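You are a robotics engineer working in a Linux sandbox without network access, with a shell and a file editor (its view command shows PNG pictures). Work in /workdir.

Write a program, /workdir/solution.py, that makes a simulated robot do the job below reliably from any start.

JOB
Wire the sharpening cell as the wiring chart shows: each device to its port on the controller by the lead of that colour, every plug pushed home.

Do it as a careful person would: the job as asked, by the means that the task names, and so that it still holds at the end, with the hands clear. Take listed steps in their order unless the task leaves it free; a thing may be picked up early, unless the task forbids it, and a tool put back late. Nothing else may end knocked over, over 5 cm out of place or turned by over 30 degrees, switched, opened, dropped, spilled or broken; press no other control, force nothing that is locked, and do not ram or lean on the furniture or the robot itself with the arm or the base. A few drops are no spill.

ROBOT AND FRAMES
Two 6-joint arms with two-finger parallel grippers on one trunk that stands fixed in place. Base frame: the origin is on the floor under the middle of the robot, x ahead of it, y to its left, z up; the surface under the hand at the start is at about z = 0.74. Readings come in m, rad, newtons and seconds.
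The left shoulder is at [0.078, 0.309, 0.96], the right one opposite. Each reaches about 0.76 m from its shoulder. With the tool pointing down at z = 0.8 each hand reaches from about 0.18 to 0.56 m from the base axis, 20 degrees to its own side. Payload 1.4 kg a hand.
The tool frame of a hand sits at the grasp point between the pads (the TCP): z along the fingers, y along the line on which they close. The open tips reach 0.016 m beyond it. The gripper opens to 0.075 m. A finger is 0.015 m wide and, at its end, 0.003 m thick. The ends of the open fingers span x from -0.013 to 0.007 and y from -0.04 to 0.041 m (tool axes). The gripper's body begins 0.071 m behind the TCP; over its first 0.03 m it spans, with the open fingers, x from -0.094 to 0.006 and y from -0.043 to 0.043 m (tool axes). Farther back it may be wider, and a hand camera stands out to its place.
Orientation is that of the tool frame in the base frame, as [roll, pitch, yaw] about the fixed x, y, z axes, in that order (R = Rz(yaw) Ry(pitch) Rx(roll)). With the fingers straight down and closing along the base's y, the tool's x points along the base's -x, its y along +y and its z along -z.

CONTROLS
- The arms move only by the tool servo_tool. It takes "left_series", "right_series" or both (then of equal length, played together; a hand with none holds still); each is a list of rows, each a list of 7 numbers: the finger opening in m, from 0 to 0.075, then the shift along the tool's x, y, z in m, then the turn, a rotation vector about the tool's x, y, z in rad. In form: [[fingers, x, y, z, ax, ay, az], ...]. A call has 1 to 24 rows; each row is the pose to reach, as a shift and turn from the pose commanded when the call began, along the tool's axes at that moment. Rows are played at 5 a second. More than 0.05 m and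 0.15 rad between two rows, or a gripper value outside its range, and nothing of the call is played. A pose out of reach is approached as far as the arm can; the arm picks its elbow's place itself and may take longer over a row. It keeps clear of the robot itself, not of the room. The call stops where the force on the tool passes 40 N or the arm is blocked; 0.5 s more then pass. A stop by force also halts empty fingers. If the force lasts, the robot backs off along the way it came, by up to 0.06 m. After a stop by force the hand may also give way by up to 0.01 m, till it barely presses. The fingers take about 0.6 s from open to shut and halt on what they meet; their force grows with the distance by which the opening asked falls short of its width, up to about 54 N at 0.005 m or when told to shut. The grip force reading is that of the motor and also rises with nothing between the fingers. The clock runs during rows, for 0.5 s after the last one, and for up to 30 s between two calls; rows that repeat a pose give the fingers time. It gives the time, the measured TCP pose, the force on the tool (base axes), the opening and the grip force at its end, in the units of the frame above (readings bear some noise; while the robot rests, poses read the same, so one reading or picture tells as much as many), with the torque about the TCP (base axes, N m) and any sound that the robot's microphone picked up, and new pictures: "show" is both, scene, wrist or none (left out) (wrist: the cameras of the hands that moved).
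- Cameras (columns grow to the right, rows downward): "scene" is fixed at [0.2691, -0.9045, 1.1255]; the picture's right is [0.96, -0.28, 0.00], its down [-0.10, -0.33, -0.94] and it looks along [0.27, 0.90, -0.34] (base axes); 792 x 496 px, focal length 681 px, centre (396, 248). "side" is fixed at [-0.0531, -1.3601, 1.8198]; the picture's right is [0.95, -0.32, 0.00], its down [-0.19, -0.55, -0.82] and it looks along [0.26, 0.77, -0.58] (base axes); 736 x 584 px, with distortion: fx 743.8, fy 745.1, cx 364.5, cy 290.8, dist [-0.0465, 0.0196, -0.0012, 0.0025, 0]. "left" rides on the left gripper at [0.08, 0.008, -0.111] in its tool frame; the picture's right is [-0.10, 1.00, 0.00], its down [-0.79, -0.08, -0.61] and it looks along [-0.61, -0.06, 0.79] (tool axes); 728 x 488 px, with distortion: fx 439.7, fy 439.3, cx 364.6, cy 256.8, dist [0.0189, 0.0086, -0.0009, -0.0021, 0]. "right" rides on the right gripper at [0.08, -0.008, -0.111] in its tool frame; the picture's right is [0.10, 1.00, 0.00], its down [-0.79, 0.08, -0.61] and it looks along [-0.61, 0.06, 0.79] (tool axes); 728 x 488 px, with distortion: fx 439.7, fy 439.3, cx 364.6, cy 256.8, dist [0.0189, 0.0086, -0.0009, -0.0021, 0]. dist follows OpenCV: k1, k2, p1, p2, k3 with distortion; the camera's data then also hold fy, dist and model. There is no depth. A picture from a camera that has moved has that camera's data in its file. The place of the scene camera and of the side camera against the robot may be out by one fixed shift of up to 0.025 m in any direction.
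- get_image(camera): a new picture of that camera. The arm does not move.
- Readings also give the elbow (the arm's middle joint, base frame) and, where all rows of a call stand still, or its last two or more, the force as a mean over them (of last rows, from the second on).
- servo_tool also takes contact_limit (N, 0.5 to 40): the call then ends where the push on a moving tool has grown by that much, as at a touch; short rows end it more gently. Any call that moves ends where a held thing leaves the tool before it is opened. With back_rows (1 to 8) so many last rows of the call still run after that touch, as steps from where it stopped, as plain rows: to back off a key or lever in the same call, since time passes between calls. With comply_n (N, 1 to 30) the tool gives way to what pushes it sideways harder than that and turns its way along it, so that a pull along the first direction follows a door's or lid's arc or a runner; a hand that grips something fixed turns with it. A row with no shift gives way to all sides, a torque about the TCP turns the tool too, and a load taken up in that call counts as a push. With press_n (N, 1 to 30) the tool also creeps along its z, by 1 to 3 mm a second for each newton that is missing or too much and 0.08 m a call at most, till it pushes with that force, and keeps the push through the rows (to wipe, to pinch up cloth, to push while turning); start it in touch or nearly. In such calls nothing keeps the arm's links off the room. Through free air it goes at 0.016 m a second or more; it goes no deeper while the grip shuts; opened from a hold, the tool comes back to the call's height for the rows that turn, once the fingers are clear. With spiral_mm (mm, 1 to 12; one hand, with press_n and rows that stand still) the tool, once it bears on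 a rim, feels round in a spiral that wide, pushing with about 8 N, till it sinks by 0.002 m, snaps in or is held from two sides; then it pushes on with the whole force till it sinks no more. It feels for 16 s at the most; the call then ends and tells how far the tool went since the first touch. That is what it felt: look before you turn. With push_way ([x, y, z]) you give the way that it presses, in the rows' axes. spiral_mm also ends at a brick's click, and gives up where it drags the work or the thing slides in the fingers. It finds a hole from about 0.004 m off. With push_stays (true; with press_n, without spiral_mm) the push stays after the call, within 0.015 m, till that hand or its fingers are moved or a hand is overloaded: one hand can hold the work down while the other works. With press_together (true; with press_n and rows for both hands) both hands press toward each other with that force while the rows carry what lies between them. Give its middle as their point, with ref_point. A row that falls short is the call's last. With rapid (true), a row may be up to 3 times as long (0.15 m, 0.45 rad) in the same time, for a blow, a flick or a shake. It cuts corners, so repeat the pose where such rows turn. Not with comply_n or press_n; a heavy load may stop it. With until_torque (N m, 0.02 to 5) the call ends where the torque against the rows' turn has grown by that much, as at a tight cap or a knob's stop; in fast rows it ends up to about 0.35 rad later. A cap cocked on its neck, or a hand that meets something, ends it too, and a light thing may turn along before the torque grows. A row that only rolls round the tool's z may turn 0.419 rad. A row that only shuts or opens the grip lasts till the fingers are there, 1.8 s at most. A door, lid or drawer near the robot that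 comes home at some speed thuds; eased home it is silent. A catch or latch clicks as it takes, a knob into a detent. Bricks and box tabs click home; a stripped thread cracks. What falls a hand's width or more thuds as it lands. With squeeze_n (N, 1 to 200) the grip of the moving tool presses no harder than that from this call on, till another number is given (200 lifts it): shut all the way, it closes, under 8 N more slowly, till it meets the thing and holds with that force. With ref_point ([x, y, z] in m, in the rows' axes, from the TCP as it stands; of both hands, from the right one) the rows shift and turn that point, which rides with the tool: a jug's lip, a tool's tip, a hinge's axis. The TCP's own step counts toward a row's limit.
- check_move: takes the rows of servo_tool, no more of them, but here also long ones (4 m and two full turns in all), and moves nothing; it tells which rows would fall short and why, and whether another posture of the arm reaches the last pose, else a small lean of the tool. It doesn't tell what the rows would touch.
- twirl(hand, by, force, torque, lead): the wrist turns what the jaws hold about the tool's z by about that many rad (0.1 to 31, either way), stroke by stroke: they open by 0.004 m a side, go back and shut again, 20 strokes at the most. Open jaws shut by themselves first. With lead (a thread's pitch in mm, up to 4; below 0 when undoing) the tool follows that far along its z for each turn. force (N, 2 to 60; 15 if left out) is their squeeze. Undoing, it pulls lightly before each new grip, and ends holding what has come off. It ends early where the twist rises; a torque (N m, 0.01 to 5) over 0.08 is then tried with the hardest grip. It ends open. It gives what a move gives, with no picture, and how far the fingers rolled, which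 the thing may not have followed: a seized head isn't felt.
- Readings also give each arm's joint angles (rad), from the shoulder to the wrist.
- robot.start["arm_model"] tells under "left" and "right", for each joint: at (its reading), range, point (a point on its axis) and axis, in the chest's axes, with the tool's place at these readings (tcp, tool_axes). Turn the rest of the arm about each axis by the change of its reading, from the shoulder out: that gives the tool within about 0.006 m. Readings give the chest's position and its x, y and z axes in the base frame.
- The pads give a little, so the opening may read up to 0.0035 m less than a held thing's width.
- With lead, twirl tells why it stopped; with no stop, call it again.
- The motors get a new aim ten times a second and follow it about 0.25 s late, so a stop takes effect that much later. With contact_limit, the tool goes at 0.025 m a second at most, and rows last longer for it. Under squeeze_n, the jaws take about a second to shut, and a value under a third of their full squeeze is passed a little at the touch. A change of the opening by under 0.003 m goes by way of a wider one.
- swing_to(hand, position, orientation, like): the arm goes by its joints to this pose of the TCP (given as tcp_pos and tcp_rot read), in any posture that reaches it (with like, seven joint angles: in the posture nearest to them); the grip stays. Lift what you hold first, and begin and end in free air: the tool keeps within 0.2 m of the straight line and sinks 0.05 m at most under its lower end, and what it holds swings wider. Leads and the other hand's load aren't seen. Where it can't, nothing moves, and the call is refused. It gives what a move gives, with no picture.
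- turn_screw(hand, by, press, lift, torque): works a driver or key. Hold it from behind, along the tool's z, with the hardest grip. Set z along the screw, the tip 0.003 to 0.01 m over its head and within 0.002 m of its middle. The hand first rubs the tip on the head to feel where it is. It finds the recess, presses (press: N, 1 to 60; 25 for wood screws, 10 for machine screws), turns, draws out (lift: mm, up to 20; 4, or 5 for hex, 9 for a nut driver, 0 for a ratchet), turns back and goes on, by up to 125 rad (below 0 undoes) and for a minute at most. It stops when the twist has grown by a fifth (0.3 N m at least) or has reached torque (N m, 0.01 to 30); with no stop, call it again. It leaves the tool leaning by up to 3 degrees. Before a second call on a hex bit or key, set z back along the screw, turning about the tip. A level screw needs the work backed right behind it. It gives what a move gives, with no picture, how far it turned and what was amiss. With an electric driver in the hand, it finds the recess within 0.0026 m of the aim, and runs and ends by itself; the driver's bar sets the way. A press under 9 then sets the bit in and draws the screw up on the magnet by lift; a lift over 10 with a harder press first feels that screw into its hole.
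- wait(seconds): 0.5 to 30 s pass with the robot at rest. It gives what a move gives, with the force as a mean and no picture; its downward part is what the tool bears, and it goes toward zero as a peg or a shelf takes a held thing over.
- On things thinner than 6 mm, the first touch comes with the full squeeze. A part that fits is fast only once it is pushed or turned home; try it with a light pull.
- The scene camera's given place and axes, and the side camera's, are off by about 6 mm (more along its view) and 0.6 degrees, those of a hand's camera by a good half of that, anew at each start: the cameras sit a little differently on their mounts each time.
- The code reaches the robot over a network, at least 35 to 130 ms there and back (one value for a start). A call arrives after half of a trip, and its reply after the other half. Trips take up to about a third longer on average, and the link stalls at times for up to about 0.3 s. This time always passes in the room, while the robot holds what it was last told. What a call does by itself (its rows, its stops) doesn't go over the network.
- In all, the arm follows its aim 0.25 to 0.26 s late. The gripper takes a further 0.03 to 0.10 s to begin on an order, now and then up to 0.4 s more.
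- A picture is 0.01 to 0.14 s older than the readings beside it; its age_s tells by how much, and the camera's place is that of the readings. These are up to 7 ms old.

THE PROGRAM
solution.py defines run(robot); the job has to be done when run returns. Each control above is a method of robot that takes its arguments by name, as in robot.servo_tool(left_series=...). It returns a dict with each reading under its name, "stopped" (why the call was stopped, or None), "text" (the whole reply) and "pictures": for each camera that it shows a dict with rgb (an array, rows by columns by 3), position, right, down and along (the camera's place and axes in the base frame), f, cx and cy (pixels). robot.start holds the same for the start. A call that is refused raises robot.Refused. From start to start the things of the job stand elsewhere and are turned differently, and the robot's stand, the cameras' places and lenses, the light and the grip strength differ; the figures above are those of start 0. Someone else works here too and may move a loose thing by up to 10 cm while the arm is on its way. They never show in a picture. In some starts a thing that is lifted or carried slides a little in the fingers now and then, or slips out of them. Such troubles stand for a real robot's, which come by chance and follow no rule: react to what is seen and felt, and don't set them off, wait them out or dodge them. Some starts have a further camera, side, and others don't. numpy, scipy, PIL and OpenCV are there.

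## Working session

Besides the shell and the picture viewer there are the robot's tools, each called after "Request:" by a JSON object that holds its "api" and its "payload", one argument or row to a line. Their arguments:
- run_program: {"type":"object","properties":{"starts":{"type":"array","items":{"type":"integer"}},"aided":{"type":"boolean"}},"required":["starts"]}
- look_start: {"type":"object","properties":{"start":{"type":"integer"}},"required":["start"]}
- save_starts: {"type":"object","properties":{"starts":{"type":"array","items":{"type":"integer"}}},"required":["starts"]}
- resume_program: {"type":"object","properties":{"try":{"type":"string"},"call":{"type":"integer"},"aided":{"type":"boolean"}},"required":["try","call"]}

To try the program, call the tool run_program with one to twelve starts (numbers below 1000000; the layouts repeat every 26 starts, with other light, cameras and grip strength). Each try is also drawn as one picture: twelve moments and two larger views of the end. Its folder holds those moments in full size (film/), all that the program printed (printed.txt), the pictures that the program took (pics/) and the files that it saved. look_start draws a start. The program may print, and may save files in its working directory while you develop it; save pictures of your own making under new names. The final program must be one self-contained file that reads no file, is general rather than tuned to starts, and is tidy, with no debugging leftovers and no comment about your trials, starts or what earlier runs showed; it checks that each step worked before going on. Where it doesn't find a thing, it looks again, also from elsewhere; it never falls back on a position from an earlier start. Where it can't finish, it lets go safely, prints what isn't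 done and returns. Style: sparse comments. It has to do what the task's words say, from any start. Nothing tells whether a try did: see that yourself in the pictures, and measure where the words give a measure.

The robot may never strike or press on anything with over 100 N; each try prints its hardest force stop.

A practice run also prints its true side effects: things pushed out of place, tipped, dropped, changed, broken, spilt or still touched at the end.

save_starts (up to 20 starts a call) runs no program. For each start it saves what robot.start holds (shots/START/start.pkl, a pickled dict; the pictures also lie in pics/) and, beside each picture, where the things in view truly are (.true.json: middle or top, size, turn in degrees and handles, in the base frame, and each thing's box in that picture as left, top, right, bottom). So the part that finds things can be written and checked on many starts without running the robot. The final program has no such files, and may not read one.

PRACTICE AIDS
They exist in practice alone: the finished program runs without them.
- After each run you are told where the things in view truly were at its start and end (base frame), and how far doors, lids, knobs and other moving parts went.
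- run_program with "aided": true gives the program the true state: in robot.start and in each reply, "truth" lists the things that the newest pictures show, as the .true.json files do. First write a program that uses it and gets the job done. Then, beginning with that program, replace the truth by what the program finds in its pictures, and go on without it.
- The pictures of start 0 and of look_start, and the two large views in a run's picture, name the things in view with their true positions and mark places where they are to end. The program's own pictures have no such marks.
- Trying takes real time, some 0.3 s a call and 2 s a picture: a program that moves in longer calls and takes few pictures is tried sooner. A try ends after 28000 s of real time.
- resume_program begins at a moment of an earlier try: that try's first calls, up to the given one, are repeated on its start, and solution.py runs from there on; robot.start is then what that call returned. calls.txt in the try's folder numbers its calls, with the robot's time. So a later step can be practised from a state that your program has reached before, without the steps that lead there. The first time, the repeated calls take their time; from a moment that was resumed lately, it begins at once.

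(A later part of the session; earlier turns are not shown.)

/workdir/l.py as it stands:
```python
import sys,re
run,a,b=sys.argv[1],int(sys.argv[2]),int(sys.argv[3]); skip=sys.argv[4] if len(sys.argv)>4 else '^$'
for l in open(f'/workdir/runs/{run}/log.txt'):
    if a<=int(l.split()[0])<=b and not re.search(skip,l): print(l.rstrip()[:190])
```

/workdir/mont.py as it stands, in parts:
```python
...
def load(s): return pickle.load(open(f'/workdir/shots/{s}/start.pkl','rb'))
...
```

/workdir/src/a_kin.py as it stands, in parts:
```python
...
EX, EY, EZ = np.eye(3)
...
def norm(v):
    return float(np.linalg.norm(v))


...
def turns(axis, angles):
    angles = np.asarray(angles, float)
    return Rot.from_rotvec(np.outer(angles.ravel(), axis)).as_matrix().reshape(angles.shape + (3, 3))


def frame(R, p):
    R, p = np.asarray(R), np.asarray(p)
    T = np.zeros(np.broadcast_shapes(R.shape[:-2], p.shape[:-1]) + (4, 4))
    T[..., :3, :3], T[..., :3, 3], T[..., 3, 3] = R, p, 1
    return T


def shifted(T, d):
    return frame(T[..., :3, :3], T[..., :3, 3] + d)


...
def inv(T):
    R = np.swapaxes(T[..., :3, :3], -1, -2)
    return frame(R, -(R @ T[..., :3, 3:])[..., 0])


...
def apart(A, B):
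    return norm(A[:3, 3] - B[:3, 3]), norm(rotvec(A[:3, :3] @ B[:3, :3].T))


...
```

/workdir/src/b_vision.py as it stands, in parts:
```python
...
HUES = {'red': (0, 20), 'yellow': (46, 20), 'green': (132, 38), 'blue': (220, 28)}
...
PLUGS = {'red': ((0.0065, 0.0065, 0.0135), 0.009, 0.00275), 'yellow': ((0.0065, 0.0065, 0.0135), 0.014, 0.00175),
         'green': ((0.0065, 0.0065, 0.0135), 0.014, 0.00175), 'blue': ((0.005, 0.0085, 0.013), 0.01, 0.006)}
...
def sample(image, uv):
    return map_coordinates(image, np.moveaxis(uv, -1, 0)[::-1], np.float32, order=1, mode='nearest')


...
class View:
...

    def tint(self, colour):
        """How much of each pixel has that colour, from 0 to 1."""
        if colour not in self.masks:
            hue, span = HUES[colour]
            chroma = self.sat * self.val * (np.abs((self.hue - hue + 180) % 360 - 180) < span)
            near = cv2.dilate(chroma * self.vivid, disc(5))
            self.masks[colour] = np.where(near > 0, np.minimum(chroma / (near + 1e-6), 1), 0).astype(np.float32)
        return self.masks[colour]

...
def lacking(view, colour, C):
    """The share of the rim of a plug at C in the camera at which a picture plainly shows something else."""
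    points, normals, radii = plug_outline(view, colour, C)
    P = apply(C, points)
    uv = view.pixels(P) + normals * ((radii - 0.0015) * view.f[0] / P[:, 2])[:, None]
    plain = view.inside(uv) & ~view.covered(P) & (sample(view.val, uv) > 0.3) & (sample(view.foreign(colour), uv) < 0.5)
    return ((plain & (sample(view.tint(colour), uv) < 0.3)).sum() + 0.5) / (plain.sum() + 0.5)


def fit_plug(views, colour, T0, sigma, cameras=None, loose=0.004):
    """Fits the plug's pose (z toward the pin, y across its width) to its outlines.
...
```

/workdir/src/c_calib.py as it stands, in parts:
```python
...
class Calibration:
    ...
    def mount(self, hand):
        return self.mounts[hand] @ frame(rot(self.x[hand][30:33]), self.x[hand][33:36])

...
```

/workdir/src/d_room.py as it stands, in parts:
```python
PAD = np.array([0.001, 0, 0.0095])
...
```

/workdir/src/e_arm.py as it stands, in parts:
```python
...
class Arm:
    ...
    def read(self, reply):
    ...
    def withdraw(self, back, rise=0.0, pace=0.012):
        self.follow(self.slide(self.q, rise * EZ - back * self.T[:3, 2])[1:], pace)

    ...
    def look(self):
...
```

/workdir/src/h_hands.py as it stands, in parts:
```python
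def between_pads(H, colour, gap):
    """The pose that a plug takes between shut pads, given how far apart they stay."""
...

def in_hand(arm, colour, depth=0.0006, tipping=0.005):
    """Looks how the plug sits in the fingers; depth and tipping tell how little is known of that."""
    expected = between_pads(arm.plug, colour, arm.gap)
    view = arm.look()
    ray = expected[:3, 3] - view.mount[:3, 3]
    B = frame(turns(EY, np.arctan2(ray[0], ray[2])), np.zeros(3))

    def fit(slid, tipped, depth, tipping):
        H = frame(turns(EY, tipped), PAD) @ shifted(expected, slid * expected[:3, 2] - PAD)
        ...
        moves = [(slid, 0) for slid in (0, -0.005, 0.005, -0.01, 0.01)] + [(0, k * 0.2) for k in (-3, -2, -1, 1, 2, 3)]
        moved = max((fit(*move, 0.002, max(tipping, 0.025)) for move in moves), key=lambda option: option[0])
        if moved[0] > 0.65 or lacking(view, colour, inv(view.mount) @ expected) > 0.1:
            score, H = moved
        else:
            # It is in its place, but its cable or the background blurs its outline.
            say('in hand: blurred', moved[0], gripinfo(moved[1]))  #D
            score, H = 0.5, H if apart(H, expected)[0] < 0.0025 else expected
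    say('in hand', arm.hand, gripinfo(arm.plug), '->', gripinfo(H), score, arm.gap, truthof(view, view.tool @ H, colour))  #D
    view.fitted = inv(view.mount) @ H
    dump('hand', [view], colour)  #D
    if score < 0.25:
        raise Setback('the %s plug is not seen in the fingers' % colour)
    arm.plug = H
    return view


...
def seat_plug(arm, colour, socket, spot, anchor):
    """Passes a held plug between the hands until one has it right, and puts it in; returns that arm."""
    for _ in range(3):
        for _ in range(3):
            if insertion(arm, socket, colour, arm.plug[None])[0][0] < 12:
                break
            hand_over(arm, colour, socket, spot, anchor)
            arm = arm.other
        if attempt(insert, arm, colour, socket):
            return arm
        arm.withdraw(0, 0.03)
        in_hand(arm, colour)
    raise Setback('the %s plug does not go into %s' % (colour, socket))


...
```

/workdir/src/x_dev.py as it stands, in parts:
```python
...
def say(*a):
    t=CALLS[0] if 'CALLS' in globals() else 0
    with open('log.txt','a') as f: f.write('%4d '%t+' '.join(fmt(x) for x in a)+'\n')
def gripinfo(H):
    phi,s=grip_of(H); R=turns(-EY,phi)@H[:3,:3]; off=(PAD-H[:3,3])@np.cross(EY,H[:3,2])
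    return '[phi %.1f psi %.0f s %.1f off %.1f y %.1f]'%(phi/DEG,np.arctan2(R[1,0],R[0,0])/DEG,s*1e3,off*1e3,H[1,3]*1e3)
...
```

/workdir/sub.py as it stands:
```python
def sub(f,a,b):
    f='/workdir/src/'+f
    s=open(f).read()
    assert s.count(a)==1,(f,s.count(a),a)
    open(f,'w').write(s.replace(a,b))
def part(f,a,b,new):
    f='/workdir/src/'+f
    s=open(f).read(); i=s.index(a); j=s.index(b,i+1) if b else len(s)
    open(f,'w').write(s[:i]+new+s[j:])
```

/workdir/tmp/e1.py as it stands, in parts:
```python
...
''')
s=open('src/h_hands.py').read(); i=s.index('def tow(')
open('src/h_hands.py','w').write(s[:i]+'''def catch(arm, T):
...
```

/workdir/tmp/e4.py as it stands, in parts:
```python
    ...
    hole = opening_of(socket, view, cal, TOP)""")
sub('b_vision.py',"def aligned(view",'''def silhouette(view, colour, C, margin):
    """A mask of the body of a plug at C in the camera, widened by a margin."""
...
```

```bash
cd /workdir && python3 - <<'E'
from sub import *
sub('b_vision.py', """    return ((plain & (sample(view.tint(colour), uv) < 0.3)).sum() + 0.5) / (plain.sum() + 0.5)
""", """    found = (sample(view.tint(colour), uv) > 0.3) | (sample(view.sat * view.hued(colour), uv) > 0.24)
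    return ((plain & ~found).sum() + 0.5) / (plain.sum() + 0.5)
""")
sub('b_vision.py', '''    def tint(self, colour):
        """How much of each pixel has that colour, from 0 to 1."""
        if colour not in self.masks:
            hue, span = HUES[colour]
            chroma = self.sat * self.val * (np.abs((self.hue - hue + 180) % 360 - 180) < span)
''', '''    def hued(self, colour):
        hue, span = HUES[colour]
        return np.abs((self.hue - hue + 180) % 360 - 180) < span

    def tint(self, colour):
        """How much of each pixel has that colour, from 0 to 1."""
        if colour not in self.masks:
            chroma = self.sat * self.val * self.hued(colour)
''')
part('h_hands.py', "def in_hand(", "    say('in hand', arm.hand", '''def in_hand(arm, colour, depth=0.0006, tipping=0.005, suspect=False):
    """Looks how the plug sits in the fingers; depth and tipping tell how little is known of that."""
    expected = between_pads(arm.plug, colour, arm.gap)
    view = arm.look()
    ray = expected[:3, 3] - view.mount[:3, 3]
    B = frame(turns(EY, np.arctan2(ray[0], ray[2])), np.zeros(3))

    def fit(slid, tipped, depth, tipping):
        H = frame(turns(EY, tipped), PAD) @ shifted(expected, slid * expected[:3, 2] - PAD)
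        H, agree, disagree = fit_plug([view], colour, inv(B) @ H, [0.004, 0.0006, depth, 0.008, tipping, 0.008],
                                      [inv(B) @ view.mount])
        doubt = 5 * abs(slid) + 0.4 * abs(tipped) + 0.08 * bool(tipped)
        return (agree - disagree) / (agree + disagree + 0.05) - doubt, B @ H

    score, H = fit(0, 0, depth, tipping)
    displaced = norm((H - expected)[::2, 3]) > 0.0012 + 1.5 * depth
    if score < 0.6 or displaced:
        gone = lacking(view, colour, inv(view.mount) @ expected) > 0.1
        say('in hand: slid?', score, gripinfo(H), gone)  #D
        moves = [(0, k * 0.2) for k in (-3, -2, -1, 1, 2, 3) if gone or suspect]
        moves += [(k * 0.005, 0) for k in range(-2, 3) if gone or suspect or displaced or depth > 0.001]
        moved = max((fit(*move, 0.002, max(tipping, 0.025)) for move in moves), key=lambda option: option[0], default=[0])
        if gone or moved[0] > (max(score, 0.55) if suspect else 0.65):
            score, H = moved
        else:
            # It is in its place, but its cable or the background blurs its outline.
            say('in hand: blurred', moved[0])  #D
            score, H = 0.5, H if apart(H, expected)[0] < 0.0025 else expected
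''')
sub('h_hands.py', """        arm.withdraw(0, 0.03)
        in_hand(arm, colour)
""", """        arm.withdraw(0, 0.03)
        in_hand(arm, colour, suspect=True)
""")
E
python3 l.py 041_start81 225 425 "option|overlain|fit|again|climb|aim|squeeze|touch|label|lower|low " | sed -E 's/psi [-0-9]+ //g' | cut -c1-190 | head -40;  python3 l.py 041_start85 560 715 "option|overlain|fit|again|climb|aim|squeeze|touch|label|lower|low " | sed -E 's/psi [-0-9]+ //g' | cut -c1-190 | tail -22
```

```text
 232 shut right [phi 119.6 s 12.0 off 1.8 y 0.2] 0.012 None
 234 in hand right [phi 119.6 s 12.0 off 1.8 y 0.0] -> [phi 120.2 s 12.0 off 2.5 y -0.1] 0.88 0.012 TRUE (-13.4 -0.2 -1.1) tilt 90 yaw -76.0
 234 meet right 3.07 (0.521 -0.104 0.907) (-0.397 -0.871 -0.289) [phi 30.0 s -5.5 off 0.0 y 0.0] q2 1.74 1.21
 236 in hand right [phi 120.2 s 12.0 off 2.5 y -0.1] -> [phi 120.2 s 12.1 off 2.4 y -0.1] 0.88 0.012 TRUE (-10.5 -2.5 2.1) tilt 73 yaw -26.0
 242 take (1.6 2.9 -0.7) 1.08 0.60 0 TRUE (-11.5 -2.3 -1.9) tilt 73 yaw -26.0
 244 take (0.595 0.555 -0.421) 1.21 0.58 0 TRUE (-12.0 -0.8 -2.5) tilt 73 yaw -26.0
 245 at (-1.2 0.2 -0.0) giver moved 0.76 load (0.000 0.000 0.000 0.000 0.000 0.000)
 252 in hand left [phi 29.8 s -4.9 off 1.0 y 0.0] -> [phi 29.8 s -5.4 off 0.5 y -0.3] 0.91 0.0125 TRUE (-11.1 -1.9 -3.1) tilt 72 yaw -26.0
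 252 insert green 2 left 0.61 q2 2.00
 255 in hand left [phi 29.8 s -5.4 off 0.5 y -0.3] -> [phi 29.8 s -5.4 off 0.5 y -0.3] 0.91 0.0125 TRUE (-10.6 0.8 0.4) tilt 1 yaw -31.0
 255 hole True 14 (2.4 -0.9)
 261 in hand left [phi 29.8 s -5.4 off 0.5 y -0.3] -> [phi 29.8 s -5.3 off 0.5 y -0.3] 0.91 0.0124 TRUE (-12.2 -0.2 0.5) tilt 1 yaw -30.0
 261 hole True 13 (-1.3 -2.6)
 273 landed (0.279 -0.280 0.000) away (0.828 -0.561 -0.000)
 275   UP g 0.041 5 tilt 1
 276   UP g 0.041 0 tilt 1
 276    ! servo_tool None {'heard': 'snap'}
 279 push 4:-4.7 8:-9.5 11:-15.0 relaxed -13.39 True TRUE (-11.4 -1.1 0.1) tilt 1 yaw -29.0
 279 DONE green 2 (0.863 -0.505 -0.011)
 288 find green 0 left [] 1 TRUE [0.405, 0.041, 0.782] t1 y-29.0 z[0.756, 0.807] [0.582, -0.13, 0.748] t90 y26.0 z[0.74, 0.757]
 292 find green 1 right ['(0.568 -0.131 0.747)'] 0 TRUE [0.405, 0.041, 0.782] t1 y-29.0 z[0.756, 0.807] [0.582, -0.13, 0.748] t90 y26.0 z[0.74, 0.757]
 292 plan green lamp 12.73 (0.568 -0.131 0.747) (0.429 -0.903 0.000) right rear
 312 shut right [phi 40.0 s -8.3 off 1.1 y 3.5] 0.0119 None
 314 in hand right [phi 40.0 s -8.3 off 1.1 y 0.0] -> [phi 44.7 s -10.5 off 2.2 y 0.1] 0.94 0.0119 TRUE (-13.6 0.1 1.4) tilt 89 yaw 26.0
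 314 insert green lamp right 2.50 q2 2.60
 318 in hand right [phi 44.7 s -10.5 off 2.2 y 0.1] -> [phi 44.7 s -10.4 off 2.3 y -0.1] 0.93 0.0119 TRUE (-9.3 -0.6 4.8) tilt 11 yaw 39.0
 318 hole False 0 (0.000 0.000)
 327 in hand right [phi 44.7 s -10.4 off 2.3 y -0.1] -> [phi 44.7 s -10.5 off 2.4 y -0.0] 0.93 0.0115 TRUE (-9.8 -0.9 3.1) tilt 11 yaw 40.0
 327 hole False 0 (0.000 0.000)
 341 landed (1.4 1.1 0.0) away (0.729 0.684 -0.000)
 347 push 4:0.1 8:-0.9 11:-2.4 14:-4.1 relaxed 1.62 False TRUE (-9.6 0.0 4.7) tilt 10 yaw 41.0
 365 landed (0.515 -0.446 0.000) away (0.729 0.684 -0.000)
 371 push 4:0.2 8:-0.8 11:-2.3 14:-4.2 relaxed 1.51 False TRUE (-9.4 -0.1 4.6) tilt 10 yaw 41.0
 389 landed (0.330 0.860 0.000) away (0.729 0.684 -0.000)
 395 push 4:0.2 8:-1.1 11:-2.4 14:-3.7 relaxed 0.98 False TRUE (-9.4 0.4 4.0) tilt 9 yaw 39.0
 411 landed (-1.5 -0.3 0.0) away (0.729 0.684 -0.000)
 417 push 4:0.3 8:-1.2 11:-2.3 14:-3.3 relaxed 1.63 False TRUE (-9.5 0.5 4.7) tilt 11 yaw 40.0
 417 ATTEMPT failed the green plug did not go into lamp
 419 in hand right [phi 44.7 s -10.5 off 2.4 y -0.0] -> [phi 44.7 s -10.5 off 2.5 y 0.0] 0.92 0.0115 TRUE (-9.7 -0.6 4.7) tilt 11 yaw 40.0
 419 insert green lamp right 2.99 q2 2.36
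 601 insert green lamp right 2.12 q2 2.62
 607 in hand right [phi 42.2 s -11.4 off 1.0 y -0.1] -> [phi 42.2 s -11.4 off 1.0 y 0.3] 0.81 0.0117 TRUE (3.5 -0.7 0.4) tilt 9 yaw -131.0
 607 hole True 7 (-0.937 0.575)
 620 in hand right [phi 42.2 s -11.4 off 1.0 y 0.3] -> [phi 42.2 s -11.3 off 1.0 y 0.2] 0.81 0.0117 TRUE (1.0 -0.1 -1.8) tilt 8 yaw -131.0
 620 hole True 2 (-1.0 -5.3)
 640 landed (2.6 2.7 0.0) away (0.629 0.777 -0.000)
 642   UP g -0.23 6 tilt 9
 644   UP g -0.23 5 tilt 8
 645   UP g -0.23 4 tilt 8
 648 push 4:-5.6 8:-6.9 11:-7.8 14:-9.4 17:-13.0 20:-15.0 relaxed -8.85 False TRUE (1.4 -0.0 -1.6) tilt 8 yaw -131.0
 663 landed (0.9 -1.4 0.0) away (0.629 0.777 -0.000)
 669 push 4:0.4 8:-0.1 11:-0.5 14:-2.3 relaxed 0.80 False TRUE (1.5 1.1 -1.0) tilt 9 yaw -131.0
 682 landed (-0.1 1.0 0.0) away (0.629 0.777 -0.000)
 684   UP g -0.23 6 tilt 9
 686   UP g -0.23 5 tilt 9
 687   UP g -0.23 4 tilt 8
 690 push 4:-1.9 8:-6.8 11:-7.8 14:-9.3 17:-12.6 20:-14.8 relaxed -8.14 False TRUE (1.5 1.1 -0.9) tilt 8 yaw -130.0
 706 landed (0.443 -0.695 0.000) away (0.629 0.777 -0.000)
 712 push 4:0.2 8:-0.3 11:-0.7 14:-2.7 relaxed 0.28 False TRUE (0.9 1.0 -1.5) tilt 9 yaw -131.0
 712 ATTEMPT failed the green plug did not go into lamp
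 714 in hand right [phi 42.2 s -11.3 off 1.0 y 0.2] -> [phi 42.2 s -11.3 off 1.0 y 0.2] 0.93 0.0117 TRUE (0.8 0.8 -1.2) tilt 9 yaw -131.0
 714 insert green lamp right 3.07 q2 2.35
```

```bash
cd /workdir && cat > tmp/f10.py <<'E'
from dev import *
import re
rows=pickle.load(open('tmp/hand_rows.pkl','rb'))
by={(r['run'],r['call']):r for r in rows}
S=[]
for run in sorted({r['run'] for r in rows}):
    L=open(f'runs/{run}/log.txt').read().split('\n')
    for i,l in enumerate(L):
        if re.match(r' *\d+ shut ',l):
            seq=[]
            for m in L[i+1:]:
                if re.match(r' *\d+ (meet|SETBACK|DONE|ATTEMPT|shut|lay|lower)',m): break
                k=re.match(r' *(\d+) in hand [lr]',m)
                if k and (run,int(k[1])) in by: seq.append(by[run,int(k[1])])
            if seq: S.append((seq,m.split()[1] if m.strip() else ''))
print(len(S))
for c in PLUGS:
  for name,lo,hi in (('rear<50',0,50),('50-135',50,135),('neg',-180,0)):
    A=[s[0] for s,_ in S if s[0]['colour']==c and lo<s[0]['phi0']<=hi and s[0]['true']>45 and abs(s[0]['dphi'])<12]
    if not A: continue
    o=np.array([r['old']-r['true'] for r in A]); n=np.array([r['est']-r['true'] for r in A])
    print('%-6s %-8s n %3d old mean %5.1f rms %4.1f >5: %2d | new mean %5.1f rms %4.1f >5: %2d | corr(dphi,old) %.2f'%(c,name,len(A),o.mean(),np.sqrt((o**2).mean()),(abs(o)>5).sum(),n.mean(),np.sqrt((n**2).mean()),(abs(n)>5).sum(),np.corrcoef(n-o,o)[0,1]))
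print('direct:')
for s,end in S:
    if end=='lower' and s[-1]['true']>4: print(s[0]['run'],s[0]['call'],s[0]['colour'],'phi %.0f > %.0f'%(s[0]['phi0'],s[-1]['phi']),'first: old %.0f new %.0f true %.0f'%(s[0]['old'],s[0]['est'],s[0]['true']),'at socket',s[-1]['true'])
print(sum(e=='lower' for _,e in S))
E
PYTHONPATH=$PYTHONPATH:. python3 tmp/f10.py
```

```text
571
red    50-135   n 100 old mean  -0.3 rms  1.8 >5:  3 | new mean   0.3 rms  2.0 >5:  3 | corr(dphi,old) -0.24
red    neg      n  30 old mean  -0.4 rms  3.0 >5:  1 | new mean  -1.0 rms  3.3 >5:  2 | corr(dphi,old) -0.19
yellow 50-135   n  94 old mean   0.6 rms  1.6 >5:  2 | new mean   1.5 rms  2.5 >5:  4 | corr(dphi,old) -0.28
yellow neg      n  28 old mean   0.2 rms  1.4 >5:  0 | new mean  -0.3 rms  1.8 >5:  1 | corr(dphi,old) -0.32
green  rear<50  n   4 old mean -13.6 rms 14.9 >5:  4 | new mean -10.9 rms 12.3 >5:  4 | corr(dphi,old) -0.55
green  50-135   n  94 old mean   0.2 rms  2.1 >5:  4 | new mean   1.0 rms  2.4 >5:  3 | corr(dphi,old) -0.43
green  neg      n  27 old mean   0.3 rms  2.0 >5:  1 | new mean  -0.5 rms  2.1 >5:  0 | corr(dphi,old) -0.46
blue   rear<50  n   2 old mean -24.7 rms 30.4 >5:  2 | new mean -21.7 rms 27.4 >5:  1 | corr(dphi,old) -1.00
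blue   50-135   n 106 old mean  -1.0 rms  2.6 >5:  6 | new mean  -0.1 rms  2.8 >5:  6 | corr(dphi,old) -0.04
blue   neg      n  32 old mean   0.9 rms  3.0 >5:  4 | new mean   0.5 rms  3.2 >5:  2 | corr(dphi,old) -0.40
direct:
039_start41 132 blue phi 40 > 42 first: old 78 new 80 true 85 at socket 7.0
040_start54 1510 yellow phi 20 > 15 first: old 2 new 3 true 1 at socket 5.0
040_start65 542 blue phi 40 > 44 first: old 33 new 37 true 75 at socket 39.0
040_start67 482 green phi 40 > 42 first: old 83 new 84 true 90 at socket 7.0
040_start67 1069 green phi 30 > 27 first: old 3 new 4 true 6 at socket 5.0
040_start72 1359 red phi 20 > 12 first: old 4 new 6 true 9 at socket 11.0
041_start81 314 green phi 40 > 45 first: old 75 new 79 true 89 at socket 11.0
041_start85 601 green phi 40 > 42 first: old 60 new 62 true 70 at socket 9.0
041_start85 958 green phi 40 > 43 first: old 71 new 74 true 94 at socket 23.0
38
```

```bash
cd /workdir && ls && wc -l src/*.py
```

```text
build.py
dev.py
ev.py
l.py
lint.py
m.py
mont.py
old
pics
pics.py
r.py
runs
shots
solution.py
src
start0
sub.py
tmp
   170 src/a_kin.py
   291 src/b_vision.py
   195 src/c_calib.py
   114 src/d_room.py
   347 src/e_arm.py
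   264 src/f_plan.py
   287 src/g_find.py
   417 src/h_hands.py
   302 src/i_job.py
    94 src/x_dev.py
  2481 total
```

```bash
cd /workdir && cat src/f_plan.py
```

```text
FRONT, REAR = 0.002, 0.008
SPREAD, RELEASE, TOWING = 0.012, 0.007, 0.024


def turn_between(A, B):
    return np.arccos(np.clip(((A[..., :3, :3] * B[..., :3, :3]).sum((-1, -2)) - 1) / 2, -1, 1))


def width_in(colour, H):
    """How wide a plug is between the pads."""
    return 2 * (np.abs(H[..., 1, :2]) @ (np.array(PLUGS[colour][0][:2]) - BEVEL) + BEVEL)


def pin_tip(colour):
    half, pin, _ = PLUGS[colour]
    return EZ * (half[2] + pin)


def beside(colour):
    """How far beyond a socket's middle the pin is first set down."""
    return 0.009 + PLUGS[colour][2]


def effort(arm, q):
    """How near many postures come to the joints' limits and to the arm's full length."""
    margin = arm.chain.margin(q)
    return np.where(margin > 0.04, 3 * short(margin, 0.25) + 3 * short(q[:, 2] - arm.chain.lo[2], 0.6), np.inf)


def strain(arm, T, opening):
    """How awkward it is for an arm to work at each pose, by its joints, the things around and earlier failures."""
    q = arm.postures(T)
    cost = effort(arm, q) + 3 * short(arm.chain.margin(arm.postures(shifted(T, 0.03 * EZ))), 0.1)
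    ok = np.isfinite(cost) & arm.admitted(np.nan_to_num(q))
    balls = hand_balls(arm.side, round(opening, 3))
    want = np.clip(0.004 + 0.15 * (0.016 - balls[:, 2]), 0, 0.018)
    balls = placed(T[ok], balls)
    free = (np.minimum(arm.room.clearance(balls), balls[..., 2] - balls[..., 3] - TABLE) / want)[:, 12:].min(1)
    cost[ok] += np.where(free > 0.2, 6 * short(free, 1), np.inf)
    for other in arm.room.tried:
        cost += 3 * short(turn_between(T, other) + 30 * np.linalg.norm(T[:, :3, 3] - other[:3, 3], axis=1), 1.2)
    return np.where(ok, cost, np.inf), q


def seated(cal, socket, colour, yaw):
    return frame(turns(EZ, yaw) @ DOWN, cal.socket(socket) + [0, 0, PLUGS[colour][0][2]])


def insertion(arm, socket, colour, grips):
    """For each grip: how awkward it is at best to put the plug in a socket, and the plug's pose when home."""
    k, yaw = grid(np.arange(len(grips)), np.array([-90, 90] if colour == 'blue' else range(0, 360, 10)) * DEG)
    P, H = seated(arm.cal, socket, colour, yaw), grips[k]
    T = P @ inv(H)
    camera = apply(T, arm.camera)
    away = (P[:, :3, 3] - camera) * [1, 1, 0]
    first = shifted(T, beside(colour) * away / np.linalg.norm(away, axis=1, keepdims=True) + PLUGS[colour][1] * EZ)
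    width = 2 * PLUGS[colour][0][1]
    cost, q = strain(arm, T, width + RELEASE)
    cost = np.maximum(cost, strain(arm, first, width)[0])
    phi = np.arctan2(H[:, 0, 2], H[:, 2, 2])
    cost[(np.abs(phi - 22 * DEG) > 28 * DEG) | (((PAD - H[:, :3, 3]) * H[:, :3, 2]).sum(1) > 0.003)] = np.inf
    ok = np.flatnonzero(np.isfinite(cost))
    for force, price in ((11, np.inf), (15, 4), (20, 1)) if len(ok) else ():
        aims = arm.bent(q[ok], apply(H[ok], pin_tip(colour)), force)
        cost[ok[~arm.admitted(aims) | (arm.chain.margin(aims) < 0.01)]] += price
    cost += ((phi - 22 * DEG) / 0.26) ** 2 + 0.5 * np.nan_to_num(q[:, 4] - np.pi / 2) ** 2 + 0.3 * (1 + T[:, 0, 0])
    cost += 80 * np.maximum(arm.room.under_arch(camera), 0)
    if arm.room.anchor is not None:
        cost += 2.5 * np.maximum(T[:, :3, 0] @ unit((arm.room.anchor - P[0, :3, 3]) * [1, 1, 0]), 0) ** 2
    if arm.room.bow is not None:
        cost += 1.5 * (1 - P[:, :3, :3] @ arm.room.bow[0] @ arm.room.bow[1])
    best = cost.reshape(len(grips), -1).argmin(1) + np.searchsorted(k, np.arange(len(grips)))
    return cost[best], P[best]


def rear_grips(colour):
    """The grips from which a plug can be pushed home, and what speaks against each."""
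    phi, psi, depth = grid(np.arange(10, 41, 5) * DEG, np.arange(4) * np.pi / 2, (REAR, REAR - 0.002))
    return held(phi, psi, depth - PLUGS[colour][0][2]), 500 * (REAR - depth)


def front_grips(colour):
    """The grips that leave a plug's rear free for the other hand, and what speaks against each."""
    phi, psi = grid(np.array([105, 120, -165, -150, -135, -120, -105, -90]) * DEG, np.arange(4) * np.pi / 2)
    return held(phi, psi, PLUGS[colour][0][2] - FRONT), end_on(phi)


def end_on(phi):
    """The cost of holding a plug so that the hand's camera looks along it."""
    return 1.5 * np.cos(phi + 33 * DEG) ** 6


def picking(arm, plug, colour, front):
    """The best way for an arm to take a loose plug by its front or its rear: cost, tool pose and opening.

    The fingers may stand a little askew to the plug, as it turns when they shut.
    """
    half, P = PLUGS[colour][0], plug.pose
    phi, psi, skew = grid(np.arange(-175, 181, 5) * DEG, np.arange(24) * 15 * DEG, np.arange(-2, 3) * 13 * DEG)
    if front:
        cost = np.where(phi > 0, np.maximum(118 - phi / DEG, 0) / 10, np.hypot(1, np.maximum(phi / DEG + 77, 0) / 8)) ** 2
    else:
        cost = (np.maximum(phi / DEG - 108, 0) / 11) ** 2 + (np.maximum(-76 - phi / DEG, 0) / 6) ** 2
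        cost += np.where((np.abs(phi / DEG - 25) < 16) & (np.abs(np.sin(2 * psi)) < 0.1), 0, 3.5)
    R = P[:3, :3] @ turns(-EZ, psi) @ turns(EX, skew) @ turns(-EY, phi)
    keep = (R[:, 2, 2] < -0.5) & (np.abs(R[:, 2, 1]) < 0.42) & (cost < 14)
    if not keep.any():
        return np.inf, None, None
    cost, phi, psi, skew, R = (a[keep] for a in (cost, phi, psi, skew, R))
    T = frame(R, apply(P, EZ * (half[2] - FRONT if front else 0.006 - half[2])) - R @ PAD)
    opening = width_in(colour, inv(T) @ P) + SPREAD + 0.016 * np.abs(skew)

    def fingers(xs, outward, z):
        x, way, out = grid(xs, (-1, 1), outward)
        y = way * (opening[:, None] / 2 + out)
        return apply(T, np.stack(np.broadcast_arrays(x, y, z), -1))

    lift = np.maximum(arm.room.level(P[:3, 3]) - 0.0007 - fingers((-0.003, 0.006), (0.002,), 0.016)[..., 2].min(1), 0)
    T = shifted(T, np.outer(lift, EZ))
    cost += (strain(arm, T, 2 * half[1] + SPREAD)[0] + end_on(phi) + (lift / 0.004) ** 2 + np.where(lift > 0.007, np.inf, 0)
             + 1.5 * np.sin(2 * psi) ** 2 + (skew / 0.27) ** 2 + (R[:, 2, 1] / 0.28) ** 2
             + (np.arcsin(R[:, 2, 0]) + 10 * DEG) ** 2 / 0.8 ** 2
             + 3 * blocked(P[:3, 3] + 0 * T[:, :3, 3], apply(T, arm.camera), arm.room.blocks(), 0.0)
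             + 12 * clutter(plug, colour, fingers((-0.005, 0, 0.005), (-0.004, -0.001, 0.002), 0.013)))
    jaws = np.c_[tuple(grid((-0.01, -0.003, 0.004), np.arange(-2, 3) * 0.007, np.arange(-4, 2) * 0.005))]
    ok = np.isfinite(cost)
    cost[ok] += 4.5 * np.minimum(25 * overlain(plug, arm.room.laid(colour), apply(T[ok], jaws)), 1)
    best = cost.argmin()
    if ok.any(): say('    overlain', overlain(plug, arm.room.laid(colour), apply(T[[best]], jaws)), (overlain(plug, arm.room.laid(colour), apply(T[ok], jaws)) > 0.02).mean())  #D
    return cost[best], T[best], opening[best]


def free_places(middle, others):
    """Places on the table at which a plug is easy to pick up, and what speaks against each."""
    dx, dy = grid((0.14, 0.17, 0.2), np.arange(-4, 5) * 0.035)
    places = np.c_[middle[0] + dx, middle[1] + dy, TABLE + 0 * dx]
    cost = 7 * np.linalg.norm(places[:, :2] - [0.45, 0], axis=1)
    if len(others):
        cost += 4 * short(cKDTree(others).query(places)[0], 0.07)
    return places, cost


def towing(arm, cable, others, plug):
    """The best way for an arm to take a lead by its cable, near the plug: the cost and the tool's pose."""
    tree, places, yaws, costs = cKDTree(cable), [], [], []
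    for point in cable[::len(cable) // 120 + 1]:
        near = cable[tree.query_ball_point(point, 0.016)]
        spread, axes = np.linalg.eigh(np.cov(near.T, bias=True))
        place = near[np.linalg.norm(near - point, axis=1) < 0.008].mean(0)
        places.append(place)
        yaws.append(np.arctan2(axes[1, 2], axes[0, 2]))
        costs.append(6 * spread[1] / (spread[2] + 1e-9) + 100 * short(spread[2], 0.006 ** 2) + (axes[2, 2] / 0.5) ** 2
                     + ((norm(place - plug) - 0.04) / 0.06) ** 2
                     + (0 if arm.room.anchor is None else 100 * short(norm(place - arm.room.anchor), 0.12)))
    k, turn, lean = grid(np.arange(len(places)), np.array([-20, 0, 20, 160, 180, 200]) * DEG, np.arange(-2, 4) * 12 * DEG)
    R = attitude(np.array(yaws)[k] + turn, lean)
    T = frame(R, np.array(places)[k] - R @ [0.001, 0, 0.005])
    tips = apply(T, np.c_[tuple(grid((-0.003, 0.006), (-0.5 * TOWING, 0, 0.5 * TOWING), 0.016))])
    floor = np.array([arm.room.level(place) for place in places])[k]
    lift = np.maximum(floor - 0.0015 - tips[..., 2].min(1), 0)
    T, tips = shifted(T, np.outer(lift, EZ)), tips + np.outer(lift, EZ)[:, None]
    beside = arm.room.clearance(np.insert(tips + 0.012 * EZ, 3, 0, axis=2)).min(1)
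    cost = (np.array(costs)[k] + strain(arm, T, TOWING)[0] + 3 * np.sin(turn) ** 2 + 2 * lean ** 2
            + 30 * short(beside, 0.009))
    if len(others):
        cost += 12 * short(cKDTree(others).query(np.concatenate([tips, tips + 0.02 * EZ], 1))[0].min(1), 0.012)
    return cost.min(), T[cost.argmin()]


def crowding(giver, H, taker, grips, colour):
    """For each grip of the taker: how tight it is between the two hands while the plug changes hands."""
    cost = []
    for G in grips:
        worst = np.inf
        for open_giver, open_taker, back_giver, back_taker in ((0, 0, 0, 0), (0, 0.5, 0, 0), (0, 1, 0, 0), (0, 1, 0, 0.01),
                                                               (0, 1, 0, 0.025), (1, 0, 0, 0), (1, 0, 0.012, 0)):
            a = hand_balls(giver.side, round(width_in(colour, H) + open_giver * SPREAD, 4), True)
            b = hand_balls(taker.side, round(width_in(colour, G) + open_taker * SPREAD, 4), True)
            want = 0.004 + 0.07 * (0.032 - a[:, 2, None] - b[:, 2])
            worst = min(worst, (gaps(placed(backed(np.eye(4), back_giver), a),
                                     placed(backed(H @ inv(G), back_taker), b)) / want).min())
        bodies = min(gaps(placed(backed(np.eye(4), back), hand_lumps(giver.side)[2:]),
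                          placed(backed(H @ inv(G), 0.03 - back), hand_lumps(taker.side)[2:])).min() for back in (0, 0.03))
        cost.append(8 * short(worst, 1) + 6 * short(bodies, 0.025) + 2 * (G[1, :3] @ H[1, :3]) ** 2 if worst > 0.1 else np.inf)
    return np.array(cost)


def meeting(giver, taker, grips, costs, homes, spot, anchor, shun):
    """Where two hands best meet to pass a plug: the cost, the plug's pose and the taker's grip.

    homes are the plug's later poses by each grip, spot is where the plug had best be, anchor is a point
    that its cable passes, and shun holds poses and grips that did not work.
    """
    rng = np.random.default_rng(len(shun))
    usable = np.flatnonzero(np.isfinite(costs) & (costs < costs.min() + 4))
    if not len(usable):
        return np.inf, None, None
    k = rng.choice(usable, 16000)
    P = frame(Rot.random(len(k), random_state=rng).as_matrix(),
              rng.uniform([0.33, -0.2, 0.89], [0.52, 0.2, 0.97], (len(k), 3)))
    for spread in (0.25, 0.12, 0.06, 0):
        poses = P @ inv(giver.plug), P @ inv(grips[k])
        qa, qb = giver.postures(poses[0]), taker.postures(poses[1])
        cost = costs[k] + effort(giver, qa) + 2 * effort(taker, qb)
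        ok = np.flatnonzero(np.isfinite(cost))
        back = [arm.postures(backed(T[ok], 0.05)) for arm, T in zip((giver, taker), poses)]
        fine = np.flatnonzero(np.minimum(giver.chain.margin(back[0]), taker.chain.margin(back[1])) > 0.05)[:1500]
        if not len(fine):
            return np.inf, None, None
        ok = ok[fine]
        P, k, cost, across = P[ok], k[ok], cost[ok], poses[1][ok, :3, 0]
        a, b = giver.lumps(qa[ok])[1], taker.lumps(qb[ok])[1]
        both = np.concatenate([a[:, :10], b[:, :10]], 1)
        d = np.min([gaps(a, b), gaps(giver.lumps(back[0][fine])[1], b), gaps(a, taker.lumps(back[1][fine])[1])], axis=0)
        d[:, :6, :6] = np.inf
        free = np.minimum(giver.room.clearance(both).min(1), d.min((1, 2)) - 0.015)
        span = np.linalg.norm(anchor - apply(P, TAIL), axis=1)
        bend = (anchor - apply(P, TAIL)) / span[:, None]
        cost += (8 * short(free, 0.05) + np.where(free < 0.015, np.inf, 0)
                 + 3 * short((both[..., 2] - both[..., 3]).min(1) - TOP, 0.13)
                 + ((P[:, :3, 3] - spot) ** 2).sum(1) / 0.15 ** 2
                 + np.maximum(span - 0.2, 0) ** 2 / (0.05 if giver.room.anchor is None else 0.03) ** 2
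                 + 0.5 * (1 + (bend * P[:, :3, 2]).sum(1)) + 0.5 * (1 + ((bend - 0.5 * EZ) * across).sum(1))
                 + 0.15 * turn_between(P, giver.T @ giver.plug) ** 2)
        if homes is not None:
            # The cable has to leave the fingers on the side away from the camera.
            sideways = bend - (bend * P[:, :3, 2]).sum(1, keepdims=True) * P[:, :3, 2]
            cost += 0.15 * turn_between(P, homes[k]) ** 2 + 4 * np.maximum((sideways * across).sum(1) + 0.15, 0) ** 2
        for Q, G in shun:
            cost += (4 * short(turn_between(P, Q) + 5 * np.linalg.norm(P[:, :3, 3] - Q[:3, 3], axis=1), 1.2)
                     + 2.5 * (grips[k, 1, :3] @ G[1, :3] > 0.9))
        best = np.argsort(cost)[:30]
        if spread:
            again = np.tile(best, 30)
            noise = rng.normal(size=(len(again), 6)) * spread * (np.arange(len(again)) >= len(best))[:, None]
            P = frame(Rot.from_rotvec(noise[:, :3]).as_matrix() @ P[again, :3, :3], P[again, :3, 3] + 0.1 * noise[:, 3:])
            k = k[again]
    return cost[best[0]], P[best[0]], grips[k[best[0]]]


def viewpoint(arm, targets, distance, shun=(), slant=0.0):
    """A pose from which the hand camera sees some places clear of the fingers, after its cost.

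    slant is the wanted angle from the vertical; shun holds lines of sight to differ from.
    """
    yaw, lean, side = grid(np.arange(-90, 91, 15) * DEG, np.arange(-15, 46, 7.5) * DEG, np.arange(-2, 3) * 12 * DEG)
    mount, R = arm.cal.mount(arm.hand), attitude(yaw, lean, side)
    ray = R @ mount[:3, :3] @ unit([0, -0.3, 1])
    T = frame(R, np.mean(targets, axis=0) - distance * ray - R @ mount[:3, 3])
    T = shifted(T, -ray * (np.maximum(0.925 - T[:, 2, 3], 0) / np.maximum(-ray[:, 2], 0.3))[:, None])
    q = arm.postures(T)
    cost = 0.4 * effort(arm, q) + 2 * (np.arccos(-ray[:, 2]) - slant) ** 2 + 0.3 * side ** 2 + 0.1 * yaw ** 2
    for other in shun:
        cost += 5 * short(np.linalg.norm(ray - other, axis=1), 0.6)
    ok = np.isfinite(cost)
    if ok.any():
        cameras = T[ok] @ mount
        seen = apply(inv(cameras), targets)
        x, y = np.abs(seen[..., 0] / seen[..., 2]), seen[..., 1] / seen[..., 2]
        hidden = np.clip(np.max([x - 0.68, -0.47 - y, y + 0.2 - 1.2 * x, y - 0.2], axis=0) / 0.1, 0, 1)
        sight = targets + np.linspace(0.1, 0.6, 7)[:, None, None, None] * (cameras[:, None, :3, 3] - targets)
        hidden = np.maximum(hidden, short(np.maximum(arm.room.clearance(np.insert(sight, 3, 0, axis=3)).min(0), 0), 0.015))
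        cost[ok] += 5 * hidden.mean(1) + np.where(arm.clearance(q[ok], alone=True) > 0.02, 0, np.inf)
    return cost.min(), T[cost.argmin()]
```

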